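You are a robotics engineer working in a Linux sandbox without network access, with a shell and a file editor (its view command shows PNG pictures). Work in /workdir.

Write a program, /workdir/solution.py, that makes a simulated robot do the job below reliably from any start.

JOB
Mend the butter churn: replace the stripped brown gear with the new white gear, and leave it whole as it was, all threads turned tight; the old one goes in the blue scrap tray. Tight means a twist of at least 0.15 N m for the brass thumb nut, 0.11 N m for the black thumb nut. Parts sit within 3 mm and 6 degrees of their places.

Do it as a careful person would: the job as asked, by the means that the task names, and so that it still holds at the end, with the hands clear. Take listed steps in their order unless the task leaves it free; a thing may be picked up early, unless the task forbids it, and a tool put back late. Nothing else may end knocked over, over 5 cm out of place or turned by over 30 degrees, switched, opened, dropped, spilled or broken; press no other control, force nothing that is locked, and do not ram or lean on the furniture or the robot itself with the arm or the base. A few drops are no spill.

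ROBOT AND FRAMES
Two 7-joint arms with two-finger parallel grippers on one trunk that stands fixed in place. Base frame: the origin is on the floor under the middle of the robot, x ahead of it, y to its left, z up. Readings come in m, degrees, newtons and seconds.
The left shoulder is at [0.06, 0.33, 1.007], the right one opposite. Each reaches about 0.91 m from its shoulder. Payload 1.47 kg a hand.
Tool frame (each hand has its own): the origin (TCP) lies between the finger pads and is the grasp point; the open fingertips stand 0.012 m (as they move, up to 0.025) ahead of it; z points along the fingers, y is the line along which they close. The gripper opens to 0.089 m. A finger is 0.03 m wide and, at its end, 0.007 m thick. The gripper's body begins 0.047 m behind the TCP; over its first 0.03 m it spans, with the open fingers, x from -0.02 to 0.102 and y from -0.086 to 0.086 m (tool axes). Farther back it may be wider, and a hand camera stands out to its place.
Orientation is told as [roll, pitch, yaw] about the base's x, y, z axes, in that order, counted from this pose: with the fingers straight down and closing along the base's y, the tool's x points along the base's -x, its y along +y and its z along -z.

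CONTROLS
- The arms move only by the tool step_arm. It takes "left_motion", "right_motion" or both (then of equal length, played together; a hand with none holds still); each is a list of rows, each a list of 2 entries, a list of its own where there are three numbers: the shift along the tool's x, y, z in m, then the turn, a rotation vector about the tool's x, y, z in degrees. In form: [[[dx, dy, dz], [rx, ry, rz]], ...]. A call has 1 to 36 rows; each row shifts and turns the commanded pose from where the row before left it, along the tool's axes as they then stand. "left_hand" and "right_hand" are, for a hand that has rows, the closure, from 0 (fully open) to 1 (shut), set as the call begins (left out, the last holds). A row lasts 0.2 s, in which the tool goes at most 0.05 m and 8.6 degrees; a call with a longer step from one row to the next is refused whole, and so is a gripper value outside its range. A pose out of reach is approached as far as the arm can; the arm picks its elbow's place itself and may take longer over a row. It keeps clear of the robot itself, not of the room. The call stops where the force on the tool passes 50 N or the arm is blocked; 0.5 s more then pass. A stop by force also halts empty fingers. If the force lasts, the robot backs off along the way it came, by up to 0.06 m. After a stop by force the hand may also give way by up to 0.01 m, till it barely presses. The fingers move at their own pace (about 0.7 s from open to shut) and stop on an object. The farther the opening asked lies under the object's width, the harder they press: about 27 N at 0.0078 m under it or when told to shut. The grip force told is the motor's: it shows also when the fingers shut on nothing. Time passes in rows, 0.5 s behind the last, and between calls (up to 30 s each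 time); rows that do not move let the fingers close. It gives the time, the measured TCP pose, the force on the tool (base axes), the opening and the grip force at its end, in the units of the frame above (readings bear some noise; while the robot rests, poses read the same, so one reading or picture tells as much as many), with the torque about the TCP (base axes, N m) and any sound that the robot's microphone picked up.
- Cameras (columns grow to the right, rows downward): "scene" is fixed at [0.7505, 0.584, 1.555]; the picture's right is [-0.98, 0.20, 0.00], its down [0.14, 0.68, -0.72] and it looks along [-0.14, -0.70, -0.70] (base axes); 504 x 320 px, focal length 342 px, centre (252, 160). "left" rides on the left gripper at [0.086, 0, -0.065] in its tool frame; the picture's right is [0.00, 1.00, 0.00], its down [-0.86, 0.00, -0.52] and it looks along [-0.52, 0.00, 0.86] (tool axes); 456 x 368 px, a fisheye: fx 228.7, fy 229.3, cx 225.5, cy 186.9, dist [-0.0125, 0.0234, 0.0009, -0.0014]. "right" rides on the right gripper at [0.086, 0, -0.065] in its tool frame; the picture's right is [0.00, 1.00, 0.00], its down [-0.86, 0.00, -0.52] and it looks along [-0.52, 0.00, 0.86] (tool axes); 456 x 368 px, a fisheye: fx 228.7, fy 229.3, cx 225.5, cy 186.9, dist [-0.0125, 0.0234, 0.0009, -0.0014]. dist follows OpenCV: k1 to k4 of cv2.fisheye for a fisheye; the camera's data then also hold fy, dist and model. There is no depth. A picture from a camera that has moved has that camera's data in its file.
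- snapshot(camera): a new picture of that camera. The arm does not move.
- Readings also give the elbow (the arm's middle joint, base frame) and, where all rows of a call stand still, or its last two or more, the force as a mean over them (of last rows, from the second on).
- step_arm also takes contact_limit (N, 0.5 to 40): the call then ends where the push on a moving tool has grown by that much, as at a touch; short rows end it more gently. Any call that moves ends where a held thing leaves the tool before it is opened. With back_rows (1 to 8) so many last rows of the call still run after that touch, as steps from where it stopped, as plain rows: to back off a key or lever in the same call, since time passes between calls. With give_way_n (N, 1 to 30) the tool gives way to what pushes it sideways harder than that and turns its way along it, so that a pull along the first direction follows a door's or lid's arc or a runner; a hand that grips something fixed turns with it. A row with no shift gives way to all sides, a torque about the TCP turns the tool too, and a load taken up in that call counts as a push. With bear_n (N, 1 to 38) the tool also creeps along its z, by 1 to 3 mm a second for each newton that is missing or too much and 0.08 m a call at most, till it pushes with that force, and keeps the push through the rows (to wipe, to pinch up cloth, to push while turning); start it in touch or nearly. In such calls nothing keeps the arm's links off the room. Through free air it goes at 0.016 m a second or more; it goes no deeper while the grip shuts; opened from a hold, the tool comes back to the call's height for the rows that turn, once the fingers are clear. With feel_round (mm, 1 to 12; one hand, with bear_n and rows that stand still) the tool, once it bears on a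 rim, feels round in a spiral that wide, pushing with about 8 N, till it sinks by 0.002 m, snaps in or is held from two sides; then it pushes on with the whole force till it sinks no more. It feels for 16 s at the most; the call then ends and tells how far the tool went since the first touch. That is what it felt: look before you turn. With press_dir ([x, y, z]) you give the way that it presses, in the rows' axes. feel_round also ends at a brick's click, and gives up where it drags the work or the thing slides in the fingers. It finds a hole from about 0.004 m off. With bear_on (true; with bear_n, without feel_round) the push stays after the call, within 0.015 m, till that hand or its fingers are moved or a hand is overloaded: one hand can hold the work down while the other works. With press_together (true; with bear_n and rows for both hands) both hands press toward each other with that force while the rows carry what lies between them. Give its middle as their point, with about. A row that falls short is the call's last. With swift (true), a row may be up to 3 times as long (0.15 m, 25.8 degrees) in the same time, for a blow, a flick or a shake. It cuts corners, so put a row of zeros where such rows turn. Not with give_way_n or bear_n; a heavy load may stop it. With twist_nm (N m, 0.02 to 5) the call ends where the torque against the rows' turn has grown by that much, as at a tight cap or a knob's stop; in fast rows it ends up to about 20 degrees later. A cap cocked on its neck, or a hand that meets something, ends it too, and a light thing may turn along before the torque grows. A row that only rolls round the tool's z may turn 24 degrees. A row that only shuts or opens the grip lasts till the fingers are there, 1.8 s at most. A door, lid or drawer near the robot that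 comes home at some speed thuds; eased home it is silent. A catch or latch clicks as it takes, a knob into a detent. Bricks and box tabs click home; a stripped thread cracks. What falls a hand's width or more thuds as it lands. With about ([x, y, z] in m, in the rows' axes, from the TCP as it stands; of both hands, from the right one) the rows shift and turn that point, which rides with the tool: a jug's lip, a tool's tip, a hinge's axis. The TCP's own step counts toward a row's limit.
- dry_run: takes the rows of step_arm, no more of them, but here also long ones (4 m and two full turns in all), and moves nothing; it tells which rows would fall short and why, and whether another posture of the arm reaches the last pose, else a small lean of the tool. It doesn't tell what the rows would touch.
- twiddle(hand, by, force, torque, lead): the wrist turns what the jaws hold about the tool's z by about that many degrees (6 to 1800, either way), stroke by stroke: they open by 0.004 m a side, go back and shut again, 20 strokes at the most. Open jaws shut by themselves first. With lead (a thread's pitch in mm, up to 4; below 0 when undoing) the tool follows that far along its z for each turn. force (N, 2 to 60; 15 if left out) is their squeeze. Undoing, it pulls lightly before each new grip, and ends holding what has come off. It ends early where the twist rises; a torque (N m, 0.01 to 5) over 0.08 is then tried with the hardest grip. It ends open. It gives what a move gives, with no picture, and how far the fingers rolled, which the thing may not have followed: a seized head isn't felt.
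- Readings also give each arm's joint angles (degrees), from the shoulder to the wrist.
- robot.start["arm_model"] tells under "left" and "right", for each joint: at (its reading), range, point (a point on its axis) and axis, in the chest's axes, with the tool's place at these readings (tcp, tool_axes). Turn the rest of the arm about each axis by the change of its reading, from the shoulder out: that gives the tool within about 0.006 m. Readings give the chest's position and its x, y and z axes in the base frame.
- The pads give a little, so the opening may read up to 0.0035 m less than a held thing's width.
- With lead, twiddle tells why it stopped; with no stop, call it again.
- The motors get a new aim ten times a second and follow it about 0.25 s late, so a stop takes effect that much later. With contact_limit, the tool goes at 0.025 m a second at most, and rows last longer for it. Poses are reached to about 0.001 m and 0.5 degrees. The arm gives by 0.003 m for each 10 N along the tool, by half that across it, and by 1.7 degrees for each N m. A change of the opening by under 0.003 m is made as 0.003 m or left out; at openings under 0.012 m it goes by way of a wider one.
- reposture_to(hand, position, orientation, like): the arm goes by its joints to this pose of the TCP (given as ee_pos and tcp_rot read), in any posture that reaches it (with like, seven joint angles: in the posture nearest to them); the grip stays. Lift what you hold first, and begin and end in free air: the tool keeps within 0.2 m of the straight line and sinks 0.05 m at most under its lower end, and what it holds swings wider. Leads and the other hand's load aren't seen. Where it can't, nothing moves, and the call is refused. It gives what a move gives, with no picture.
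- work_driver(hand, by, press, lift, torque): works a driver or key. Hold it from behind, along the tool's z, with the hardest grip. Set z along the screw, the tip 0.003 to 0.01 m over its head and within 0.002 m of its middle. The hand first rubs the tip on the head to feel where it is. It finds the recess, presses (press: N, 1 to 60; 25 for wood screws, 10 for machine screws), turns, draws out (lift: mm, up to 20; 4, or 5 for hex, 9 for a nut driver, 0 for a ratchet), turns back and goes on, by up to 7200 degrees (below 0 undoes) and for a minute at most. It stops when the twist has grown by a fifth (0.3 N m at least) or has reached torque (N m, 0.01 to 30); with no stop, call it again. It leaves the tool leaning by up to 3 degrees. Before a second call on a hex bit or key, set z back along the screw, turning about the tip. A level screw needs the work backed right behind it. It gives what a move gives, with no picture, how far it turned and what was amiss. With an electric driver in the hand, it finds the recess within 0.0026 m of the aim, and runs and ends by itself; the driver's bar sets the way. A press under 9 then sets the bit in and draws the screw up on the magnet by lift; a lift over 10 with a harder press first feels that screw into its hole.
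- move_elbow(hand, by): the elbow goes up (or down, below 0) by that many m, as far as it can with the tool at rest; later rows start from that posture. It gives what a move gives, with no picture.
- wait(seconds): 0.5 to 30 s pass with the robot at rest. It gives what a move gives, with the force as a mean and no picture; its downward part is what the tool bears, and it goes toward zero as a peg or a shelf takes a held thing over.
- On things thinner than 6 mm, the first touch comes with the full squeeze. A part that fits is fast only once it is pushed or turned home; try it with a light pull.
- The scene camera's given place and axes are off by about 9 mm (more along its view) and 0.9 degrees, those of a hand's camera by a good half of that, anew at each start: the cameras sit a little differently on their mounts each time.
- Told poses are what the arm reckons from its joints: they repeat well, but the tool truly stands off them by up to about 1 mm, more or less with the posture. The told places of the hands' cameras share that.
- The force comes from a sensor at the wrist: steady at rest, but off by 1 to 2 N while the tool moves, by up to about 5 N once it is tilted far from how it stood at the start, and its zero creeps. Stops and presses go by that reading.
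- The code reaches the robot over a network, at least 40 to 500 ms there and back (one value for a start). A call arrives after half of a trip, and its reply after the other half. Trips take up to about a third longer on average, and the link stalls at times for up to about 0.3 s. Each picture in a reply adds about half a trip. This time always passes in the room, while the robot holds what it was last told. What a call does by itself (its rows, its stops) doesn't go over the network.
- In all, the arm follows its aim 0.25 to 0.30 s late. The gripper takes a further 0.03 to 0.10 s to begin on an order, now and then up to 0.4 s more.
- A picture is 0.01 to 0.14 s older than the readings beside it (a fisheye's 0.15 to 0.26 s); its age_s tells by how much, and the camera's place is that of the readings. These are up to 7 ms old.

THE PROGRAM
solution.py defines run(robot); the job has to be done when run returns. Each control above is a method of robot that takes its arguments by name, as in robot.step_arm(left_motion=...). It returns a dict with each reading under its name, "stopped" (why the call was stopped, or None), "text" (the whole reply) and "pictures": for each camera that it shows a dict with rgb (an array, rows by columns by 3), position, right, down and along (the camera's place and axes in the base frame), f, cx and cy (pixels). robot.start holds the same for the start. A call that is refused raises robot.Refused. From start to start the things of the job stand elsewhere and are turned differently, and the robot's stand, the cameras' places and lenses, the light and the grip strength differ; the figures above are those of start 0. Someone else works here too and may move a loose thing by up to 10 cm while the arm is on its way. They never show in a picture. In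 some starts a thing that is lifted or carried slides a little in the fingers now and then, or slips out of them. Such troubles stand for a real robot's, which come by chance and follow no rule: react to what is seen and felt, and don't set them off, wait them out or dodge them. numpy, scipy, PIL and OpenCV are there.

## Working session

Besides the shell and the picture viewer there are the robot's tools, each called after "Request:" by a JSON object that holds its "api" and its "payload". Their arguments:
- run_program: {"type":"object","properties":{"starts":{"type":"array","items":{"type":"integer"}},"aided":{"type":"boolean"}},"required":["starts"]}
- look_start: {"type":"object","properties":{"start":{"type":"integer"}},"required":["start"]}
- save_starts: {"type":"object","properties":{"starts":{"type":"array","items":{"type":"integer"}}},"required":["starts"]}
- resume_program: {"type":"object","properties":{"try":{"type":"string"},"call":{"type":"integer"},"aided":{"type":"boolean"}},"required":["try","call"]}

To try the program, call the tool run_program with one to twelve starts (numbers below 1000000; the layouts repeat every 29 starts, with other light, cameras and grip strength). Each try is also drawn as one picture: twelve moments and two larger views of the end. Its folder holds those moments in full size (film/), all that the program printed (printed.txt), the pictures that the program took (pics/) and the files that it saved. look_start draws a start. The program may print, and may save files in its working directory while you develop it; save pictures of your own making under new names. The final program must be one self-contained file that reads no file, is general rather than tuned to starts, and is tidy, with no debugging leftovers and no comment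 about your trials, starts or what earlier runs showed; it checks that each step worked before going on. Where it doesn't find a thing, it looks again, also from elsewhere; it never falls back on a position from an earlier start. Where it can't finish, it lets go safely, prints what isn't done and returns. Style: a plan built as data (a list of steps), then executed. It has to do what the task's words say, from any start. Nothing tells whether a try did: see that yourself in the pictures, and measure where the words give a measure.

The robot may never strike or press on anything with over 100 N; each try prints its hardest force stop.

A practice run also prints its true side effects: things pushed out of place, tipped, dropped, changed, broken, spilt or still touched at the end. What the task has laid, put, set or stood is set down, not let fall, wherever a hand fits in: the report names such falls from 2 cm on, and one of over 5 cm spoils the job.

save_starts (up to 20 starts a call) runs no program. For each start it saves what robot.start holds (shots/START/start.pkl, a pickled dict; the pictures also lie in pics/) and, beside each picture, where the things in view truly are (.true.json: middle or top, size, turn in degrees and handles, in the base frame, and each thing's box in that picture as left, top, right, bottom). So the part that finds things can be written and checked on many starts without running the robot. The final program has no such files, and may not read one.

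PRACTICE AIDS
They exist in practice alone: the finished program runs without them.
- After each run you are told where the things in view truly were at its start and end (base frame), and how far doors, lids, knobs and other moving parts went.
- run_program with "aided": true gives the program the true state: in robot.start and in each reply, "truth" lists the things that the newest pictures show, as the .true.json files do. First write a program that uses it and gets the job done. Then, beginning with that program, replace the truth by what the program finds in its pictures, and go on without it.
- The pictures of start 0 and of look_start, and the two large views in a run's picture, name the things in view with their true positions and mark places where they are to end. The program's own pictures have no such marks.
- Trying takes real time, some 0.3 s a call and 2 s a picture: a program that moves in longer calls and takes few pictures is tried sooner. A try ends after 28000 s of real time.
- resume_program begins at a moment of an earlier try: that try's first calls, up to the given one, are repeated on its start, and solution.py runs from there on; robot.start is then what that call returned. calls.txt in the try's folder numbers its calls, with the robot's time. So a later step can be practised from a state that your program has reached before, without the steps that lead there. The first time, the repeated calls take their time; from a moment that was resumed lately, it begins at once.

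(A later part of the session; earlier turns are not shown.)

```bash
cd /workdir && wc -l src/*.py && ls dev runs 2>/dev/null | head -100
```

```text
  126 src/a_head.py
  135 src/b_things.py
  197 src/c_hand.py
  191 src/d_vision.py
  169 src/e_room.py
  167 src/f_eyes.py
  550 src/g_job.py
   43 src/h_run.py
 1578 total
dev:
base.py
build.py
carries.py
collect1.py
droptail.py
env.py
fake.py
fakeall.sh
inserts.py
inserts2.py
inserts3.py
kin.py
layouts.py
lib.py
logtail.py
mont.py
resume.py
short.py
slides.py
sub.py
tr.sh
x1.py

runs:
003_start0
004_start0
005_start0
006_start0
007_start0
008_start0
009_start0
010_start0
011_start0
012_start0
013_start0
014_start0
015_start0
016_start0
017_start0
018_start0
018_start17
018_start24
019_start29
020_start29
021_start29
022_start29
023_start29
024_start30
024_start31
024_start32
024_start33
024_start34
024_start35
024_start36
024_start37
024_start38
024_start39
024_start40
024_start41
025_start42
025_start43
025_start44
025_start45
025_start46
025_start47
025_start48
025_start49
025_start50
025_start51
025_start52
025_start53
026_start54
026_start55
026_start56
026_start57
026_start58
027_start29
027_start46
028_start60
028_start61
028_start62
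028_start63
028_start64
028_start65
029_start60
029_start61
029_start62
029_start63
029_start64
029_start65
030_start62
031_start66
031_start67
031_start68
031_start69
031_start70
031_start71
032_start72
032_start73
```

```bash
cd /workdir && cat src/a_head.py src/b_things.py src/c_hand.py
```

```text
"""Mends the butter churn: takes it apart, swaps the gear and puts it together again.

Lengths are in m, angles in degrees.  A hand's pose is (x, y, z, yaw, lean x, lean y), where the lean
tells how far the fingers point away from straight down.  A thing's place is (x, y, z of its foot, yaw).
"""
from contextlib import suppress
from dataclasses import dataclass
from itertools import product

import cv2
import numpy as np
from scipy import ndimage
from scipy.optimize import least_squares
from scipy.spatial.transform import Rotation


class Trouble(Exception):
    """A step did not work."""


# ---------------------------------------------------------------- geometry

FINGERS_DOWN = np.diag([-1.0, 1.0, -1.0])
UP = np.array([0.0, 0.0, 1.0])


def norm(v):
    return np.linalg.norm(v, axis=-1)


def unit(v):
    return v / np.maximum(norm(v), 1e-9)[..., None]


def dot(a, b):
    return np.sum(a * b, -1, keepdims=True)


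def wrap(angle, period=360.0):
    return (angle + period / 2) % period - period / 2


def heading(yaw):
    a = np.radians(yaw)
    return np.stack([np.cos(a), np.sin(a), np.zeros_like(a)], -1)


def bearing(v):
    return np.degrees(np.arctan2(v[..., 1], v[..., 0]))


def turned(rotvec):
    return Rotation.from_rotvec(rotvec, degrees=True).as_matrix()


def yawed(yaw):
    return turned(np.multiply.outer(yaw, UP))


def axes_of(pose):
    """The tool's axes, as columns, at one pose or at many."""
    lean = np.stack([pose[..., 5], -pose[..., 4], np.zeros_like(pose[..., 4])], -1)
    return turned(lean) @ yawed(pose[..., 3]) @ FINGERS_DOWN


def pose_of(position, axes, near_yaw):
    z = axes[:, 2]
    lean = unit(z[:2]) * np.degrees(np.arctan2(norm(z[:2]), -z[2]))
    upright = turned([-lean[1], lean[0], 0.0]) @ axes @ FINGERS_DOWN
    return np.r_[position, near_yaw + wrap(bearing(upright[:, 0]) - near_yaw), lean]


def tool_pose(position, yaw, tilt=0.0):
    """Poses with a level closing line; a tilt swings the fingers toward the camera's side."""
    yaw = np.asarray(yaw, float)
    lean = -np.asarray(tilt, float)[..., None] * heading(yaw)[..., :2]
    return np.concatenate([position, yaw[..., None], lean], -1)


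def shifted(pose, dx=0.0, dy=0.0, dz=0.0, yaw=0.0):
    return pose + np.array([dx, dy, dz, yaw, 0.0, 0.0])


def point_of(place, x=0.0, z=0.0):
    """The point x along a thing's own axis and z over its foot."""
    return place[..., :3] + x * heading(place[..., 3]) + z * UP


def placed(points, place):
    """Points of a thing's frame in the base frame."""
    return points @ yawed(place[3]).T + place[:3]


def backed(poses, distance):
    """The poses drawn back along their fingers."""
    return poses - distance * np.concatenate([axes_of(poses)[..., 2], np.zeros_like(poses[..., :3])], -1)


def grid(low, high, cell, z=0.0):
    x, y = (np.arange(a, b, cell) for a, b in zip(low[:2], high[:2]))
    return np.stack(np.broadcast_arrays(x[:, None], y[None], z), -1)


def ramp(value, low, high):
    return np.clip((value - low) / (high - low), 0, 1)


def bell(value, spread):
    return np.exp(-0.5 * (value / spread) ** 2)


def sampled(poses, step, turn):
    """Poses along the straight legs between the given ones, without the first."""
    out = []
    for a, b in zip(poses, poses[1:]):
        angle = np.hypot(b[3] - a[3], norm(b[4:] - a[4:]))
        count = int(np.ceil(max(norm(b[:3] - a[:3]) / step, angle / turn, 1e-6)))
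        out += [a + (b - a) * (i + 1) / count for i in range(count)]
    return np.array(out)


def tips_ahead(opening):
    """How far the fingertips stand ahead of the TCP."""
    return float(np.interp(opening, [0.0, 0.022, 0.036, 0.06, 0.089], [0.0247, 0.025, 0.0243, 0.0212, 0.0126]))


# ---------------------------------------------------------------- the things of the job


@dataclass(frozen=True)
class Solid:
    """An upright prism with rounded corners; its middle lies x along the thing's own axis."""
    x: float
    length: float
    width: float
    corner: float
    bottom: float
    top: float

    def outline(self, spacing):
        """Points round its outline, and their outward normals."""
        a, b, r = self.length / 2 - self.corner, self.width / 2 - self.corner, self.corner
        corners = np.array([(a, -b, 0), (a, b, 0), (-a, b, 0), (-a, -b, 0), (a, -b, 0)])
        points, normals = [], []
        for k, (start, end) in enumerate(zip(corners, corners[1:])):
            side, arc = (int(np.ceil(length / spacing - 1e-6)) for length in (norm(end - start), np.pi / 2 * r))
            points += [start + (end - start) * (i + 0.5) / side for i in range(side)] + [end] * arc
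            normals += [90.0 * k] * side + [90.0 * (k + (i + 0.5) / arc) for i in range(arc)]
        normals = heading(np.array(normals))
        return np.array(points) + r * normals + [self.x, 0.0, 0.0], normals

    def shell(self, spacing):
        ring = self.outline(spacing)[0]
        return np.vstack([ring + self.bottom * UP, ring + self.top * UP])

    def distance(self, points):
        """Signed distance of points that are given in the thing's frame."""
        x = np.abs(points[..., 0] - self.x) - self.length / 2 + self.corner
        y = np.abs(points[..., 1]) - self.width / 2 + self.corner
        flat = np.hypot(np.maximum(x, 0), np.maximum(y, 0)) + np.minimum(np.maximum(x, y), 0) - self.corner
        high = np.maximum(points[..., 2] - self.top, self.bottom - points[..., 2])
        return np.hypot(np.maximum(flat, 0), np.maximum(high, 0)) + np.minimum(np.maximum(flat, high), 0)


def cylinder(diameter, bottom, top, x=0.0):
    return Solid(x, diameter, diameter, diameter / 2, bottom, top)


@dataclass(frozen=True)
class Mark:
    """A coloured piece of a thing, as the cameras see it."""
    solid: Solid
    colour: str
    weight: float = 1.0     # its part in the thing's score; below 0 where the colour is missing
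    edge: str = "solid"     # the edge that stands out: all the "solid", its "far" side, its "top" face, or none


@dataclass(frozen=True)
class Lie:
    """A way in which a part can come to rest: spun about its own z, then tipped over toward its x."""
    tip: float
    spin: float = 0.0
    grip: tuple = (0.0, 0.0, 0.0)       # where the fingers take it then, in its own frame


@dataclass(eq=False)
class Thing:
    name: str
    solids: tuple
    marks: tuple
    round: bool = False
    width: float = 0.0      # between the fingers, which take it round its own origin
    grip_z: float = 0.0     # height of the TCP over its foot
    slack: float = 0.012    # how far it can slide down between the fingers
    seat: tuple = ()        # x and z of its foot on the churn
    lift: float = 0.0       # how far it rises from its seat till it is free
    face: tuple = ()        # x and z of a point of its top that fingertips can touch
    lies: tuple = ()        # how it can lie after a fall, other than on its foot
    pitch: float = 0.0
    tight: float = 0.0
    where: str = "churn"    # or "table", "hand", "tray", "lost"
    place: np.ndarray = None

    @property
    def height(self):
        return max(solid.top for solid in self.solids)

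    @property
    def tall(self):
        return self.height > 2 * self.radius

    @property
    def radius(self):
        return max(abs(solid.x) + solid.length / 2 for solid in self.solids)

    def shell(self, spacing):
        return np.vstack([solid.shell(spacing) for solid in self.solids])

    def distance(self, points):
        points = (points - self.place[:3]) @ yawed(self.place[3])
        return np.min([solid.distance(points) for solid in self.solids], 0)


STUD_X, POST_X = -0.0315, 0.0315
JAR, LID = Solid(0.0, 0.116, 0.116, 0.025, 0.0, 0.135), cylinder(0.098, 0.135, 0.154)
HOUSING = Solid(0.0065, 0.108, 0.058, 0.011, 0.154, 0.172)
COVERED = Solid(0.0065, 0.108, 0.058, 0.011, 0.172, 0.182)
HANDLE = Solid(-0.092, 0.07, 0.018, 0.0, 0.15, 0.168)
STUD, POST = cylinder(0.005, 0.182, 0.191, STUD_X), cylinder(0.006, 0.172, 0.230, POST_X)
TRAY, TRAY_FLOOR = Solid(0.0, 0.11, 0.09, 0.014, 0.0, 0.022), 0.004
DISC, SHAFT = cylinder(0.047, 0.0, 0.008), cylinder(0.0205, 0.008, 0.045)
SQUARE = Solid(0.0, 0.014, 0.014, 0.0, 0.045, 0.060)
COVER = Solid(0.0, 0.108, 0.058, 0.011, 0.0, 0.010)
HUB, ARM = cylinder(0.03, 0.0, 0.019), Solid(0.036, 0.042, 0.014, 0.0, 0.0, 0.009)
KNOB = cylinder(0.02, 0.012, 0.042, 0.067)
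BRASS, BLACK = cylinder(0.024, 0.0, 0.015), cylinder(0.025, 0.0, 0.016)


def make_things():
    gear = dict(solids=(DISC, SHAFT, SQUARE), round=True, width=0.0205, grip_z=0.046, slack=0.024,
                seat=(POST_X, 0.160), lift=0.070, face=(0.0, SQUARE.top), lies=(Lie(108.0, 0.0, (0.0, 0.0, 0.035)),))
    bore = Mark(cylinder(0.0093, SQUARE.top, SQUARE.top), "black", 0.0, "top")
    nut = dict(round=True, grip_z=0.028, lift=0.009, lies=(Lie(90.0, 0.0, (0.0, 0.0, 0.008)),))
    by_knob = (KNOB.x, 0.0, 0.03)
    things = [
        Thing("churn", (JAR, LID, HOUSING, HANDLE, STUD, POST), (), width=0.058, grip_z=0.184, where="table"),
        Thing("tray", (TRAY,), (Mark(TRAY, "blue"),), where="table"),
        Thing("white gear", marks=(Mark(DISC, "grey"), bore), where="table", **gear),
        Thing("brown gear", marks=(Mark(DISC, "amber"), bore), **gear),
        Thing("cover", (COVER,), (Mark(COVER, "red"), Mark(cylinder(0.016, 0.0, 0.005, 0.025), "red", -0.2, "")),
              width=0.058, grip_z=0.0235, slack=0.009, seat=(HOUSING.x, HOUSING.top), lift=0.058,
              face=(-0.011, COVER.top)),
        Thing("crank", (HUB, ARM, KNOB), (Mark(HUB, "grey", 0.5, "top"), Mark(ARM, "grey", 0.3, "top"),
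                                          Mark(KNOB, "amber", 0.4)),
              width=0.03, grip_z=0.028, seat=(POST_X, 0.202), lift=0.028, face=(0.0, HUB.top),
              lies=(Lie(90.0, 90.0, by_knob), Lie(90.0, -90.0, by_knob), Lie(160.0, 180.0, (0.0, 0.0, 0.01)))),
        Thing("brass nut", (BRASS,), (Mark(BRASS, "brass"),), width=0.024, seat=(STUD_X, 0.182),
              face=(0.0, BRASS.top), pitch=0.0008, tight=0.15, **nut),
        Thing("black nut", (BLACK,), (Mark(BLACK, "black"),), width=0.025, seat=(POST_X, 0.221),
              face=(0.0, BLACK.top), pitch=0.001, tight=0.11, **nut)]
    return {thing.name: thing for thing in things}
# ---------------------------------------------------------------- a hand and its arm

FULL_OPENING = 0.0888
STILL = [[0.0, 0.0, 0.0], [0.0, 0.0, 0.0]]
CAMERA_AT = np.array([0.086, 0.0, -0.065])
WRIST_RANGE = 155.0
NO_LOAD = np.zeros((0, 4))


def load_of(thing, place, pose):
    """Small balls, in the tool's axes, round a thing that is held at this pose."""
    points = (placed(thing.shell(0.012), place) - pose[:3]) @ axes_of(pose)
    return np.c_[points, np.full(len(points), 0.001)]


class Hand:
    """Moves one hand, keeps track of its commanded pose and knows the arm's shape."""

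    def __init__(self, robot, side):
        self.robot, self.side, self.reply = robot, side, robot.start
        self.sign = 1.0 if side == "left" else -1.0
        self.model = robot.start["arm_model"][side]
        self.chest = np.array(robot.start["chest position"])
        points, tcp = np.array(self.model["point"]), np.array(self.model["tcp"])
        self.shoulder = points[0] + self.chest
        self.upper, self.fore = norm(points[3] - points[0]), norm(points[4] - points[3])
        self.length = float((tcp - points[4]) @ np.array(self.model["tool_axes"][2]))
        self.offset = np.sqrt(norm(tcp - points[4]) ** 2 - self.length ** 2)
        self.rest = tool_pose(np.r_[self.shoulder[:2] + [0.33, -0.05 * self.sign], self.shoulder[2] + 0.12], 180.0)
        self.aim = self.rest.copy()
        self.aim = self.pose
        self.mount, self.calibrated = np.zeros(7), False
        self.held, self.hold, self.way, self.load = None, None, None, NO_LOAD

    def reading(self, name):
        return np.array(self.reply[f"{self.side}_{name}"], float)

    @property
    def pose(self):
        axes = Rotation.from_euler("xyz", self.reading("tcp_rot"), degrees=True).as_matrix() @ FINGERS_DOWN
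        return pose_of(self.reading("ee_pos"), axes, self.aim[3])

    @property
    def opening(self):
        return float(self.reading("gripper_width"))

    def outward(self, position):
        """The yaw at which the wrist is in the middle of its range, with the camera facing the robot."""
        return 180.0 + bearing(position[..., :3] - self.shoulder)

    def wrist_yaw(self, position, yaw):
        middle = self.outward(position)
        return middle + wrap(yaw - middle)

    def take(self, thing, way):
        """Notes where in the hand a thing lies, from its place and the hand's pose."""
        pose = self.pose
        self.held, self.way, thing.where = thing, way, "hand"
        self.hold = np.r_[(thing.place[:3] - pose[:3]) @ yawed(pose[3]), thing.place[3] - pose[3]]
        self.load = load_of(thing, thing.place, pose)

    def give_up(self, where):
        """Notes that the held thing is now elsewhere, at the place where the hand has it."""
        self.held.place, self.held.where = self.held_place, where
        self.held, self.load = None, NO_LOAD

    @property
    def held_place(self):
        pose = self.pose
        return np.r_[placed(self.hold[:3], pose), pose[3] + self.hold[3]]

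    def pose_for(self, place, yaw):
        """The pose, at a yaw of the hand, that brings the held thing's foot to a place."""
        return tool_pose(place[:3] - yawed(yaw) @ self.hold[:3], yaw, self.way.tilt)

    def play(self, rows, opening=None, **options):
        if opening is not None:
            options[f"{self.side}_hand"] = float(np.clip(1 - opening / FULL_OPENING, 0, 1))
        self.reply = self.robot.step_arm(**{f"{self.side}_motion": rows}, **options)
        return self.reply["stopped"]

    def move(self, *poses, step=0.035, turn=8.0, settle=0, opening=None, **options):
        """Goes through the poses; tells why it stopped, if it did.  Rows are cut to the robot's resolution."""
        targets = sampled([self.aim, *poses], step, turn)
        for first in range(0, len(targets), 32):
            chunk, rows = targets[first:first + 32], []
            start, position, axes = self.aim, self.aim[:3], axes_of(self.aim)
            for target in chunk:
                shift = np.round(axes.T @ (target[:3] - position), 4)
                rotvec = np.round(Rotation.from_matrix(axes.T @ axes_of(target)).as_rotvec(degrees=True), 1)
                position, axes = position + axes @ shift, axes @ turned(rotvec)
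                rows.append([shift.tolist(), rotvec.tolist()])
            last = first + 32 >= len(targets)
            stopped = self.play(rows + [STILL] * (settle if last else 0), opening, **options)
            self.aim = pose_of(position, axes, chunk[-1][3])
            if stopped:
                self.resume_from(np.vstack([start, chunk]))
                return stopped
            if last and not options:
                error = self.pose - self.aim
                astray = norm(error[:3]) > 0.003 or norm(error[3:]) > 1.5
                self.aim = self.aim + error * (1.0 if astray else 0.3 if settle else 0.0)
        return None

    def resume_from(self, path):
        """After a stop the commanded pose lies on the path as far as the tool got, or is the measured one."""
        path = sampled(list(path), 0.0002, 1.0)
        self.aim = path[np.argmin(norm(path[:, :3] - self.reading("ee_pos")))]
        if "row's line" not in self.reply["text"] or norm(self.aim[:3] - self.pose[:3]) > 0.003:
            self.aim = self.pose

    def feel(self, dz, force, step=0.003):
        """Goes up or down slowly; tells whether it met something."""
        return bool(self.move(shifted(self.aim, dz=dz), step=step, contact_limit=force))

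    def grip(self, opening):
        self.play([STILL], opening)
        return self.opening

    def comply(self, rows, **options):
        """Stands for so many rows and gives way to what the fingers close on or push in."""
        self.play([STILL] * rows, give_way_n=1, **options)
        self.aim = self.pose

    def roll(self, yaw, rate=23.0, settle=0, **options):
        """Rolls the upright hand to a yaw; tells whether it was stopped."""
        count = int(np.ceil(abs(yaw - self.aim[3]) / rate)) or 1
        turns = np.diff(np.round(np.linspace(0, self.aim[3] - yaw, count + 1), 1))
        rows = [[[0.0, 0.0, 0.0], [0.0, 0.0, float(turn)]] for turn in turns]
        before = self.reading("joint angles")[6]
        stopped = self.play(rows + [STILL] * settle, **options)
        if stopped or options:
            self.aim = shifted(self.aim, yaw=self.sign * (self.reading("joint angles")[6] - before))
            self.aim = self.pose    # its yaw counts whole turns as the wrist's joint does
        else:
            self.aim = shifted(self.aim, yaw=-turns.sum())
        return bool(stopped)

    def tool_at(self, joints):
        """The tool's position and axes at these joint angles."""
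        position, axes = np.array(self.model["tcp"]), np.array(self.model["tool_axes"]).T
        for angle, at, point, axis in list(zip(joints, *(self.model[k] for k in ("at", "point", "axis"))))[::-1]:
            turn = turned(unit(np.array(axis)) * (angle - at))
            position, axes = turn @ (position - point) + point, turn @ axes
        return position + self.chest, axes

    def straighten(self):
        """Goes to the rest pose with the elbow up, in the plane of shoulder and wrist."""
        def miss(joints):
            position, axes = self.tool_at(joints)
            twist = Rotation.from_matrix(axes.T @ axes_of(self.rest)).as_rotvec()
            return np.r_[position - self.rest[:3], 0.2 * twist, 1e-3 * joints[2]]

        joints = least_squares(miss, [0.0, -10.0, 0.0, 110.0, 0.0, 80.0, 0.0]).x
        self.reply = self.robot.reposture_to(hand=self.side, position=self.rest[:3].tolist(),
                                             orientation=[0.0, 0.0, 180.0], like=joints.tolist())
        self.aim = self.rest.copy()
        if norm(self.pose[:3] - self.rest[:3]) > 0.01:
            self.aim = self.pose
            raise Trouble(f"the {self.side} arm did not get to its rest pose")

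    def limbs(self, poses):
        """For many poses: how much reach is to spare, the wrist, the forearm's way and the wrist's outer side."""
        z = axes_of(poses)[:, :, 2]
        flange = poses[:, :3] - self.length * z
        forearm, side = unit(flange - self.shoulder) - 0.25 * UP, unit(np.cross(UP, flange - self.shoulder))
        for _ in range(4):
            hinge = np.cross(forearm, z)
            hinge = unit(hinge * np.sign(dot(hinge, side)) + 0.15 * (side - z * dot(side, z)))
            wrist = flange - self.offset * np.cross(z, hinge)
            span = norm(wrist - self.shoulder)
            line = (wrist - self.shoulder) / span[:, None]
            cosine = (self.fore ** 2 + span ** 2 - self.upper ** 2) / (2 * self.fore * span)
            dip = (np.arccos(np.clip(cosine, -1, 1)) + 0.22)[:, None]
            forearm = line * np.cos(dip) - unit(UP - line * line[:, 2:]) * np.sin(dip)
        awkward = (dot(hinge, side)[:, 0] < 0.5) | (np.abs(poses[:, 3] - self.outward(poses)) > WRIST_RANGE + 10)
        return np.where(awkward, -1.0, self.upper + self.fore - span), wrist, forearm, self.sign * hinge

    def spheres(self, poses, opening, load):
        """For many poses: the reach to spare and balls that enclose arm, hand and load (in tool axes)."""
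        spare, wrist, forearm, outer = self.limbs(poses)
        tip, half = tips_ahead(opening), opening / 2
        balls = [(0.093, 0, -0.075, 0.026), (0.06, 0, -0.105, 0.015), (-0.045, 0, -0.11, 0.027),
                 (0, 0, -0.17, 0.045), (0, 0, -0.21, 0.045), (0, 0, -0.25, 0.045), *load]
        for s in (1, -1):
            balls += [(x, s * (half + 0.004), tip - back, 0.008) for x in (-0.008, 0.008) for back in (0.008, 0.026)]
            balls += [(0, s * (half + 0.016), -0.03, 0.018), (0, s * (0.046 + half / 2), -0.058, 0.018),
                      (0, s * 0.02, -0.08, 0.036), (0, s * 0.015, -0.12, 0.04)]
        balls = np.array(balls, float)
        centres = poses[:, None, :3] + np.einsum("nij,kj->nki", axes_of(poses), balls[:, :3])
        arm = np.array([(0, -0.015, 0.048), (0, 0.04, 0.05), (0, 0.085, 0.047), (0.06, 0.09, 0.035),
                        (0.12, 0.075, 0.035), (0.18, 0.035, 0.048), (0.25, 0, 0.056), (0.32, 0, 0.058)])
        limbs = wrist[:, None] - arm[:, :1] * forearm[:, None] + arm[:, 1:2] * outer[:, None]
        link = (wrist + poses[:, :3] - 0.18 * axes_of(poses)[:, :, 2])[:, None] / 2
        return spare, np.concatenate([centres, limbs, link], 1), np.r_[balls[:, 3], arm[:, 2], 0.045]
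```

```bash
cd /workdir && cat src/d_vision.py src/e_room.py
```

```text
# ---------------------------------------------------------------- seeing

# Colours are told against the table's wood.  Each has a contrast, for edges, and a share from 0 to 1, for areas.
COLOURS = {
    "red": ((1, -1, 0), lambda r, g, b: ramp(1 - g / r, 0.14, 0.26) * ramp(b / g, 0.6, 0.85)),
    "blue": ((-1, 0, 1), lambda r, g, b: ramp(1 - r / g, 0.13, 0.22) * ramp(1 - r / b, 0.3, 0.4)),
    "brass": ((0, 1, -1), lambda r, g, b: ramp(1 - b / g, 0.18, 0.32)),
    "amber": ((1, 0, -1), lambda r, g, b: ramp(1 - b / g, 0.04, 0.11)),
    "grey": ((-1, 0, 1), lambda r, g, b: ramp(1 - r / b, 0.05, 0.13) * ramp(r / g, 0.7, 0.85)),
    "black": ((-1, 0, 0), lambda r, g, b: ramp(0.85 - r, 0.0, 0.25) * ramp(1 - r / b, 0.05, 0.13)),
    "wood": ((0, 0, 0), lambda r, g, b: ramp(0.11 - np.hypot(1 - r / g, 1 - b / g), 0.0, 0.06))}
CAMERA_SLANT = 31.2     # between the hand camera's view and the fingers
FREE_VIEW = 40.0        # the fingers hide what lies farther than this from their own direction
MOUNT_SPREAD = [0.005] * 3 + [0.5] * 3 + [0.3]


def wood_colour(rgb):
    """The colour of the largest warm area of a picture."""
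    pixels = cv2.blur(rgb, (5, 5))[::4, ::4].reshape(-1, 3)
    pixels = pixels[(pixels[:, 1] > 50) & (pixels[:, 1] > 0.72 * pixels[:, 0]) & (pixels[:, 2] > 0.6 * pixels[:, 1])]
    hues = pixels[:, ::2] / pixels[:, 1:2]
    warmth = hues[:, 0] - hues[:, 1]
    chosen = warmth > np.quantile(warmth, 0.8)
    for _ in range(4):
        chosen = norm(hues - np.median(hues[chosen], 0)) < 0.06
    hue = np.median(hues[chosen], 0)
    return np.median(pixels[chosen, 1]) * np.array([hue[0], 1.0, hue[1]])


class View:
    """A picture of a hand's camera.

    The mount corrects the camera's told place: a shift, a turn and the pixels by which blur eats into outlines.
    """

    def __init__(self, picture, mount, free=FREE_VIEW):
        self.picture, self.mount, self.free = picture, mount, free
        self.position = np.array(picture["position"])
        self.axes = Rotation.from_matrix(np.array([picture[k] for k in ("right", "down", "along")]).T).as_matrix()
        rgb = picture["rgb"].astype(np.float32)
        self.tint = (rgb / wood_colour(rgb)).astype(np.float32)
        self.hidden = np.zeros(rgb.shape[:2], np.uint8)

    @property
    def eye(self):
        return self.position + self.axes @ self.mount[:3]

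    def rays(self, points):
        return (points - self.eye) @ self.axes @ turned(self.mount[3:6])

    def pixels(self, points):
        rays, lens = self.rays(points), self.picture
        angle = np.arctan2(norm(rays[..., :2]), rays[..., 2])
        radius = angle * np.polyval([*lens["dist"][::-1], 1.0], angle ** 2)
        return unit(rays[..., :2]) * radius[..., None] * [lens["f"], lens["fy"]] + [lens["cx"], lens["cy"]]

    def shows(self, points):
        rays = self.rays(points)
        inside = norm(rays[..., :2]) < 1.6 * rays[..., 2]
        inside &= CAMERA_SLANT + np.degrees(np.arctan2(rays[..., 1], rays[..., 2])) < self.free
        return inside & (read(1.0 - self.hidden, self.pixels(points)) > 0.99)

    def silhouette(self, shells):
        """What these convex bodies cover in the picture."""
        mask = np.zeros_like(self.hidden)
        for shell in shells:
            if np.all(self.rays(shell)[:, 2] > 0):
                cv2.fillConvexPoly(mask, cv2.convexHull((8 * self.pixels(shell)).astype(np.int32)), 1, shift=3)
        return mask

    def hide(self, things):
        """Marks what these things cover, so that it isn't taken for something else."""
        shells = [placed(solid.shell(0.005), thing.place) for thing in things for solid in thing.solids]
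        self.hidden = cv2.dilate(self.silhouette(shells), np.ones((5, 5), np.uint8))

    def contrast(self, colour):
        return self.tint @ np.array(COLOURS[colour][0], np.float32)

    def share(self, colour):
        return COLOURS[colour][1](*cv2.split(cv2.GaussianBlur(self.tint, (0, 0), 0.8) + 0.03))

    def plan(self, colour, cells):
        """The share of a colour at each of these points, and 0 where they can't be seen."""
        return read(self.share(colour), self.pixels(cells)) * self.shows(cells)


def read(image, pixels):
    """The image's values between its pixels, and 0 outside it."""
    return ndimage.map_coordinates(image, [pixels[..., 1], pixels[..., 0]], order=1, output=np.float32)


def search(views, marks, cells, yaws, allowed=True):
    """The score and the place, among level cells and yaws, at which the marks stand out best."""
    marks = [mark for mark in marks if mark.weight]
    cell = cells[1, 0, 0] - cells[0, 0, 0]
    half = np.ceil((max(abs(mark.solid.x) + mark.solid.length / 2 for mark in marks) + 0.015) / cell) * cell
    window = grid([-half] * 2, [half + cell / 2] * 2, cell)
    plans = [[view.plan(mark.colour, cells + mark.solid.top * UP) for mark in marks] for view in views]
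    best = (-np.inf, None)
    for yaw in yaws:
        scores = np.zeros((len(views),) + cells.shape[:2])
        for k, mark in enumerate(marks):
            distance = mark.solid.distance(window @ yawed(yaw) + mark.solid.top * UP)
            inside, ring = distance <= 1e-9, (distance > 0.003) & (distance < 0.014)
            kernel = mark.weight * (inside / inside.sum() - (mark.weight > 0) * ring / ring.sum())
            scores += [cv2.filter2D(plan[k], -1, kernel, borderType=cv2.BORDER_CONSTANT) for plan in plans]
        score = (0.7 * scores.max(0) + 0.3 * scores.mean(0)) * allowed
        at = np.unravel_index(np.argmax(score), score.shape)
        best = max(best, (score[at], np.r_[cells[at], yaw]), key=lambda pair: pair[0])
    return best


def edges(view, marks, place, span):
    """Rows of: outline point in the thing's frame, the edge found near it, the edge's normal and its weight."""
    turn, found = yawed(place[3]), []
    steps = np.arange(-span - 1.0, span + 1.01, 0.25)
    for mark in (mark for mark in marks if mark.edge):
        points, normals = mark.solid.outline(min(0.002, mark.solid.length / 8))
        facing = np.sum(normals * ((view.eye - place[:3]) @ turn - points), 1) > 0
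        points[:, 2] = np.where(facing & (mark.edge == "solid"), mark.solid.bottom, mark.solid.top)
        world = placed(points, place)
        pixels = view.pixels(world)
        along = unit(view.pixels(world + 1e-4 * np.cross(UP, normals) @ turn.T) - pixels)
        across = np.stack([-along[:, 1], along[:, 0]], 1)
        profile = read(view.contrast(mark.colour), pixels[:, None] + steps[:, None] * across[:, None])
        fall = ndimage.gaussian_filter1d(profile, 3.0, axis=1, order=1, mode="nearest") * (4 if mark.weight < 0 else -4)
        peak = 1 + np.argmax(fall[:, 1:-1] * (1 - 0.4 * (steps[1:-1] / steps[-1]) ** 2), 1)
        before, top, after = (fall[np.arange(len(peak)), peak + k] for k in (-1, 0, 1))
        bend = np.minimum(before + after - 2 * top, -1e-9)
        offset = steps[peak] + 0.25 * np.clip((before - after) / (2 * bend), -1, 1)
        weight = ramp(top, 0.01, 0.05) * (np.abs(offset) <= span)
        seen = view.shows(world) & ~(facing & (mark.edge == "far"))
        found.append(np.c_[points, pixels + offset[:, None] * across, across, weight][seen])
    return np.vstack(found)


def fit(views, marks, place, free=(0, 1, 3), spans=(5, 3, 1.5), calibrate=False):
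    """Moves a place, and if asked the views' common mount, till the marks' outlines lie on edges.

    Gives the place and the share of the outlines that does so.
    """
    free, start, place, mount = list(free), place, place.copy(), views[0].mount
    scale = np.r_[np.array([0.01, 0.01, 0.01, 10.0])[free], MOUNT_SPREAD if calibrate else []]

    def misses(x):
        place[free] = start[free] + (x * scale)[:len(free)]
        if calibrate:
            mount[:] = (x * scale)[len(free):]
        return np.concatenate([np.sum((view.pixels(placed(e[:, :3], place)) - e[:, 3:5]) * e[:, 5:7], 1)
                               for view, e in zip(views, found)]) - mount[6]

    x = np.r_[np.zeros(len(free)), mount if calibrate else []] / scale
    for span in spans:
        found = [edges(view, marks, place, span) for view in views]
        weights = np.concatenate([e[:, 7] for e in found])
        if weights.sum() < 6:
            return start, 0.0
        x = least_squares(lambda x: np.r_[misses(x) * weights, 0.5 * x], x, loss="soft_l1", f_scale=0.15 * span).x
        off = misses(x)
    return place, float(np.mean((np.abs(off) < 1.2) * weights))


def best_lie(view, thing, ground):
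    """The lie, and the place under its grip, at which a thing's silhouette best covers its colours on some ground."""
    def centre(mask):
        moments = cv2.moments(mask)
        return np.array([moments["m10"], moments["m01"]]) / max(moments["m00"], 1.0)

    patch = np.max([view.share(mark.colour) for mark in thing.marks if mark.weight > 0], 0)
    patch *= view.silhouette([ground]) * (1 - view.hidden)
    slope = np.diff(view.pixels(thing.place[:3] + 0.001 * np.tri(3, k=-1)), axis=0)
    best = (-1.0, None, None)
    for lie, yaw in product(thing.lies, np.arange(0.0, 360.0, 6.0)):
        turn = turned([0.0, lie.tip, 0.0]) @ yawed(lie.spin)
        shells = [(solid.shell(0.004) - lie.grip) @ turn.T for solid in thing.solids]
        place, lowest = np.r_[thing.place[:3], yaw], np.vstack(shells)[:, 2].min()
        for _ in range(3):
            mask = view.silhouette([placed(shell - lowest * UP, place) for shell in shells])
            place[:2] += 0.001 * (centre(patch) - centre(mask)) @ np.linalg.inv(slope)
        overlap = np.minimum(mask, patch).sum() / max(np.maximum(mask, patch).sum(), 1.0)
        best = max(best, (overlap, lie, place), key=lambda entry: entry[0])
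    print("lie", best)
    return best[1:]


def shows_hole(view, nut):
    """Whether the middle of a nut's upper face is dark, as it is when the nut lies upside down."""
    middle, ring = (read(view.tint[..., 1], view.pixels(placed(cylinder(d, 0, 0).shell(0.001), nut.place) + nut.height * UP))
                    for d in (0.002, 0.013))
    print("hole", np.median(middle) / np.median(ring))
    return np.median(middle) < 0.75 * np.median(ring)
# ---------------------------------------------------------------- room to move

CELL = 0.005
MAP_LOW, MAP_HIGH = np.array([0.25, -1.0]), np.array([1.3, 1.0])
MARGIN = 0.015          # wanted between the arm and everything else
ROOMY = 0.012           # needed where the place can be chosen
LEAST_GAP = 0.003
ALL_ROUND = np.arange(0.0, 360.0, 10.0)


@dataclass(frozen=True)
class Grip:
    """A way to hold a thing: with the fingers tilted, and drawn back so that only their tips take it."""
    hand: Hand
    tilt: float = 0.0
    back: float = 0.0

    @property
    def reach(self):
        """About how far from the shoulder it has a thing on the table."""
        return self.hand.upper + self.hand.fore + self.hand.offset - 0.012 + 0.22 * np.sin(np.radians(self.tilt))


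class Room:
    """The table top and what stands on and round it; finds poses and paths that keep clear."""

    def __init__(self, things):
        self.things = things
        self.table_z = self.inland = self.open = self.wall = None

    def cells(self):
        return grid(MAP_LOW, MAP_HIGH, CELL, self.table_z)

    def map_table(self, views):
        """Takes the wood that the views show for the table top.  Behind and beside it things may stand."""
        cells = self.cells()
        wood = np.max([view.plan("wood", cells) for view in views], 0) > 0.5
        labels, _ = ndimage.label(ndimage.binary_opening(wood, iterations=4))
        table = (labels == 1 + np.argmax(np.bincount(labels.ravel())[1:])).astype(np.uint8)
        hull = cv2.fillConvexPoly(np.zeros_like(table), cv2.convexHull(cv2.findNonZero(table)), 1)
        for thing in self.standing():
            table[norm(cells[..., :2] - thing.place[:2]) < thing.radius + 0.025] = 1
        table = ndimage.binary_fill_holes(table & hull)
        beside = ~table.any(0) & table.any(1)[:, None]
        blocked = ~table & (np.maximum.accumulate(table, 0) | beside)
        self.inland = CELL * ndimage.distance_transform_edt(table)
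        self.open = CELL * (ndimage.distance_transform_edt(~blocked) - ndimage.distance_transform_edt(blocked))
        self.wall = cells[0, table.sum(0) > 20, 1].min()

    @staticmethod
    def read(field, points):
        index = (points[..., :2] - MAP_LOW) / CELL
        return ndimage.map_coordinates(field, [index[..., 0], index[..., 1]], order=1, mode="nearest")

    def standing(self, ignore=()):
        return [thing for thing in self.things.values()
                if thing.place is not None and thing.where not in ("hand", "lost") and thing not in ignore]

    def gaps(self, hand, poses, opening, load, ignore=()):
        """For many poses: how far arm, hand and load stay from everything, and from the end of the reach."""
        spare, centres, radii = hand.spheres(poses, opening, load)
        height = centres[..., 2] - self.table_z
        board = 0.94 * self.read(self.open, centres - 0.35 * height[..., None] * [1.0, 0.0, 0.0])
        gap = np.min([np.maximum(board, height - 0.3), centres[..., 1] - self.wall, height + 0.05], 0)
        for thing in self.standing(ignore):
            near = norm(centres - thing.place[:3] - thing.height / 2 * UP) < thing.radius + thing.height / 2 + 0.1
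            gap[near] = np.minimum(gap[near], thing.distance(centres[near]))
        return np.minimum(np.minimum((gap - radii).min(1), 3 * spare), 0.05)

    def access(self, hand, poses, thing, load=NO_LOAD):
        """The gaps of open fingers that come down on a thing, or leave it, at these poses."""
        opening, tray = wide_for(thing), self.things["tray"]
        ignore = [thing, tray] if norm(poses[0, :2] - tray.place[:2]) < 0.02 else [thing]
        ways = np.vstack([poses, backed(poses, 0.03), backed(poses, 0.06), shifted(poses, dz=0.03)])
        return self.gaps(hand, ways, opening, load, ignore).reshape(4, -1).min(0)

    def route(self, hand, goal, opening, ignore=()):
        """Poses that lead the hand to the goal by a short and clear way, or None."""
        def gaps(poses):
            return self.gaps(hand, poses, opening, hand.load, ignore)

        def vias(pose):
            inward = unit((hand.shoulder - pose[:3]) * [1, 1, 0])
            heights = {max(pose[2], z) for z in (pose[2] + 0.02, *(self.table_z + np.arange(0.12, 0.45, 0.06)))}
            poses = np.array([np.r_[(pose[:3] + pull * inward)[:2], z, pose[3:]]
                              for z in sorted({pose[2], *heights}) for pull in (0.0, 0.04, 0.09, 0.16)])
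            return [0] + [k for k in np.flatnonzero(gaps(poses) > LEAST_GAP) if k], poses

        def length(a, b):
            return max(norm(b[:3] - a[:3]), 0.002 * norm(b[3:] - a[3:])) + 0.3 * norm(b[:3] - a[:3])

        def penalty(a, b):
            key = (a.tobytes(), b.tobytes())
            if key not in known:
                poses = sampled([a, b], 0.01, 6.0)
                gap = gaps(poses)
                away = np.stack([norm(poses[:, :3] - end[:3]) for end in (start, goal)], 1)
                need = np.minimum(MARGIN, np.min(ends - 0.001 + 0.2 * away, 1))
                risky = np.any(gap < np.minimum(need, LEAST_GAP))
                off_table = (self.read(self.inland, poses) < 0.02).mean() * length(a, b) * (hand.held is not None)
                known[key] = np.inf if risky else 40 * np.max(need - gap, initial=0) + 2 * off_table
            return known[key]

        start, known, best = hand.aim, {}, (np.inf, None)
        ends = gaps(np.array([start, goal]))
        (firsts, leaving), (seconds, arriving) = vias(start), vias(goal)
        paths = [[start, leaving[i], arriving[k], goal] for i, k in product(firsts, seconds)]
        for cost, path in sorted(((sum(map(length, p, p[1:])), p) for p in paths), key=lambda pair: pair[0]):
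            for a, b in [path[:2], path[2:], path[1:3]]:
                cost += penalty(a, b) if cost < best[0] else 0.0
            best = min(best, (cost, path[1:]), key=lambda pair: pair[0])
        return best[1]

    def viewpoint(self, hand, thing, points, yaw, height):
        """A pose, near a yaw, from which the hand's camera sees these points of a thing from about overhead."""
        target = (points.min(0) + points.max(0)) / 2
        radial = unit((target - hand.shoulder) * [1, 1, 0])
        turn, lean, aside, back, extra = np.array(list(product(
            np.arange(-90, 91, 22.5), (0, 12, 24, 36), (0.02, 0.05, 0.09), (0, 0.04, 0.09, 0.15), (0, 0.04)))).T
        poses = np.c_[np.zeros((len(turn), 3)), hand.wrist_yaw(target, yaw + turn), lean[:, None] * radial[:2]]
        offset = -aside[:, None] * heading(poses[:, 3]) - back[:, None] * radial
        eyes = target + offset + (height + extra)[:, None] * UP
        poses[:, :3] = eyes - axes_of(poses) @ CAMERA_AT
        rays = np.einsum("nki,nij->nkj", points - eyes[:, None], axes_of(poses))
        angles = np.degrees(np.arctan2(-rays[..., 0], rays[..., 2]))
        cut = np.mean((angles < -11) | (angles > free_view(hand) - 2) | (np.abs(rays[..., 1]) > rays[..., 2]), 1)
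        sight = points[None, ::4, None] + np.linspace(0, 1, 12)[:, None] * (eyes[:, None] - points[::4])[:, :, None]
        others = [t for t in self.standing([thing]) if thing.where != "churn" and t.name == "churn"]
        hidden = sum(np.any(t.distance(sight) < 0.012, 2).mean(1) for t in others)
        cost = 8 * (cut + hidden) + 10 * norm(offset) + lean / 40 + np.abs(turn) / 60 + 5 * extra
        cost[self.gaps(hand, poses, hand.opening, hand.load) < MARGIN] = np.inf
        if not np.isfinite(cost.min()):
            raise Trouble(f"the {hand.side} hand can't get a view of the {thing.name}")
        return poses[np.argmin(cost)]

    def grasp(self, grip, thing, place, need=ROOMY, yaws=ALL_ROUND):
        """The best pose with which a grip takes or leaves a thing at a place, and the room there; else None."""
        hand, yaws = grip.hand, grip.hand.wrist_yaw(place, np.asarray(yaws, float))
        poses = tool_pose(np.tile(point_of(place, z=thing.grip_z), (len(yaws), 1)), yaws, np.full(len(yaws), grip.tilt))
        poses = backed(poses, grip.back)
        tips = tips_ahead(thing.width) * np.cos(np.radians(grip.tilt)) + 0.015 * abs(np.sin(np.radians(grip.tilt)))
        poses[:, 2] = np.maximum(poses[:, 2], place[2] + tips + 0.002)
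        gaps = self.access(hand, poses, thing, hand.load if hand.held is thing else NO_LOAD)
        best = np.argmax(np.minimum(gaps, 0.03) - np.abs(yaws - hand.outward(place)) / 18000 - (gaps < need))
        return (poses[best], min(gaps[best], 0.03)) if gaps[best] >= need else (None, 0.0)

    def spots(self, thing, near, grips):
        """Free places on the table that these grips may reach, the best first."""
        spots = self.cells()[::3, ::3].reshape(-1, 3)
        inland = self.read(self.inland, spots) - 0.6 * thing.radius
        spare = np.min([grip.reach - norm(spots[:, :2] - grip.hand.shoulder[:2]) for grip in grips], 0)
        cost = 0.5 * norm(spots[:, :2] - near[:2]) + 2 * np.maximum(0.05 - inland, 0) + 2 * np.maximum(0.035 - spare, 0)
        cost[(inland < 0.02) | (spare < 0)] = np.inf
        for other in self.standing([thing]):
            distance = np.min([other.distance(spots + z * UP) for z in (0.0, 0.16)], 0) - 0.6 * thing.radius
            wanted = 0.1 if other.height > 0.05 else 0.05
            cost += np.where(distance > 0.025, 2 * np.maximum(wanted - distance, 0), np.inf)
        best = np.argsort(cost)[:np.isfinite(cost).sum()]
        return np.c_[spots, np.zeros(len(spots))][np.r_[best[:80], best[80::3]]]


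def wide_for(thing):
    return min(thing.width + 0.026, 0.086)


def free_view(hand):
    """The angle from the fingers' direction up to which neither they nor their load hide the view."""
    rays = hand.load[:, :3] - CAMERA_AT
    return float(np.min(np.degrees(np.arctan2(-rays[:, 0], rays[:, 2])) - 2, initial=FREE_VIEW))
```

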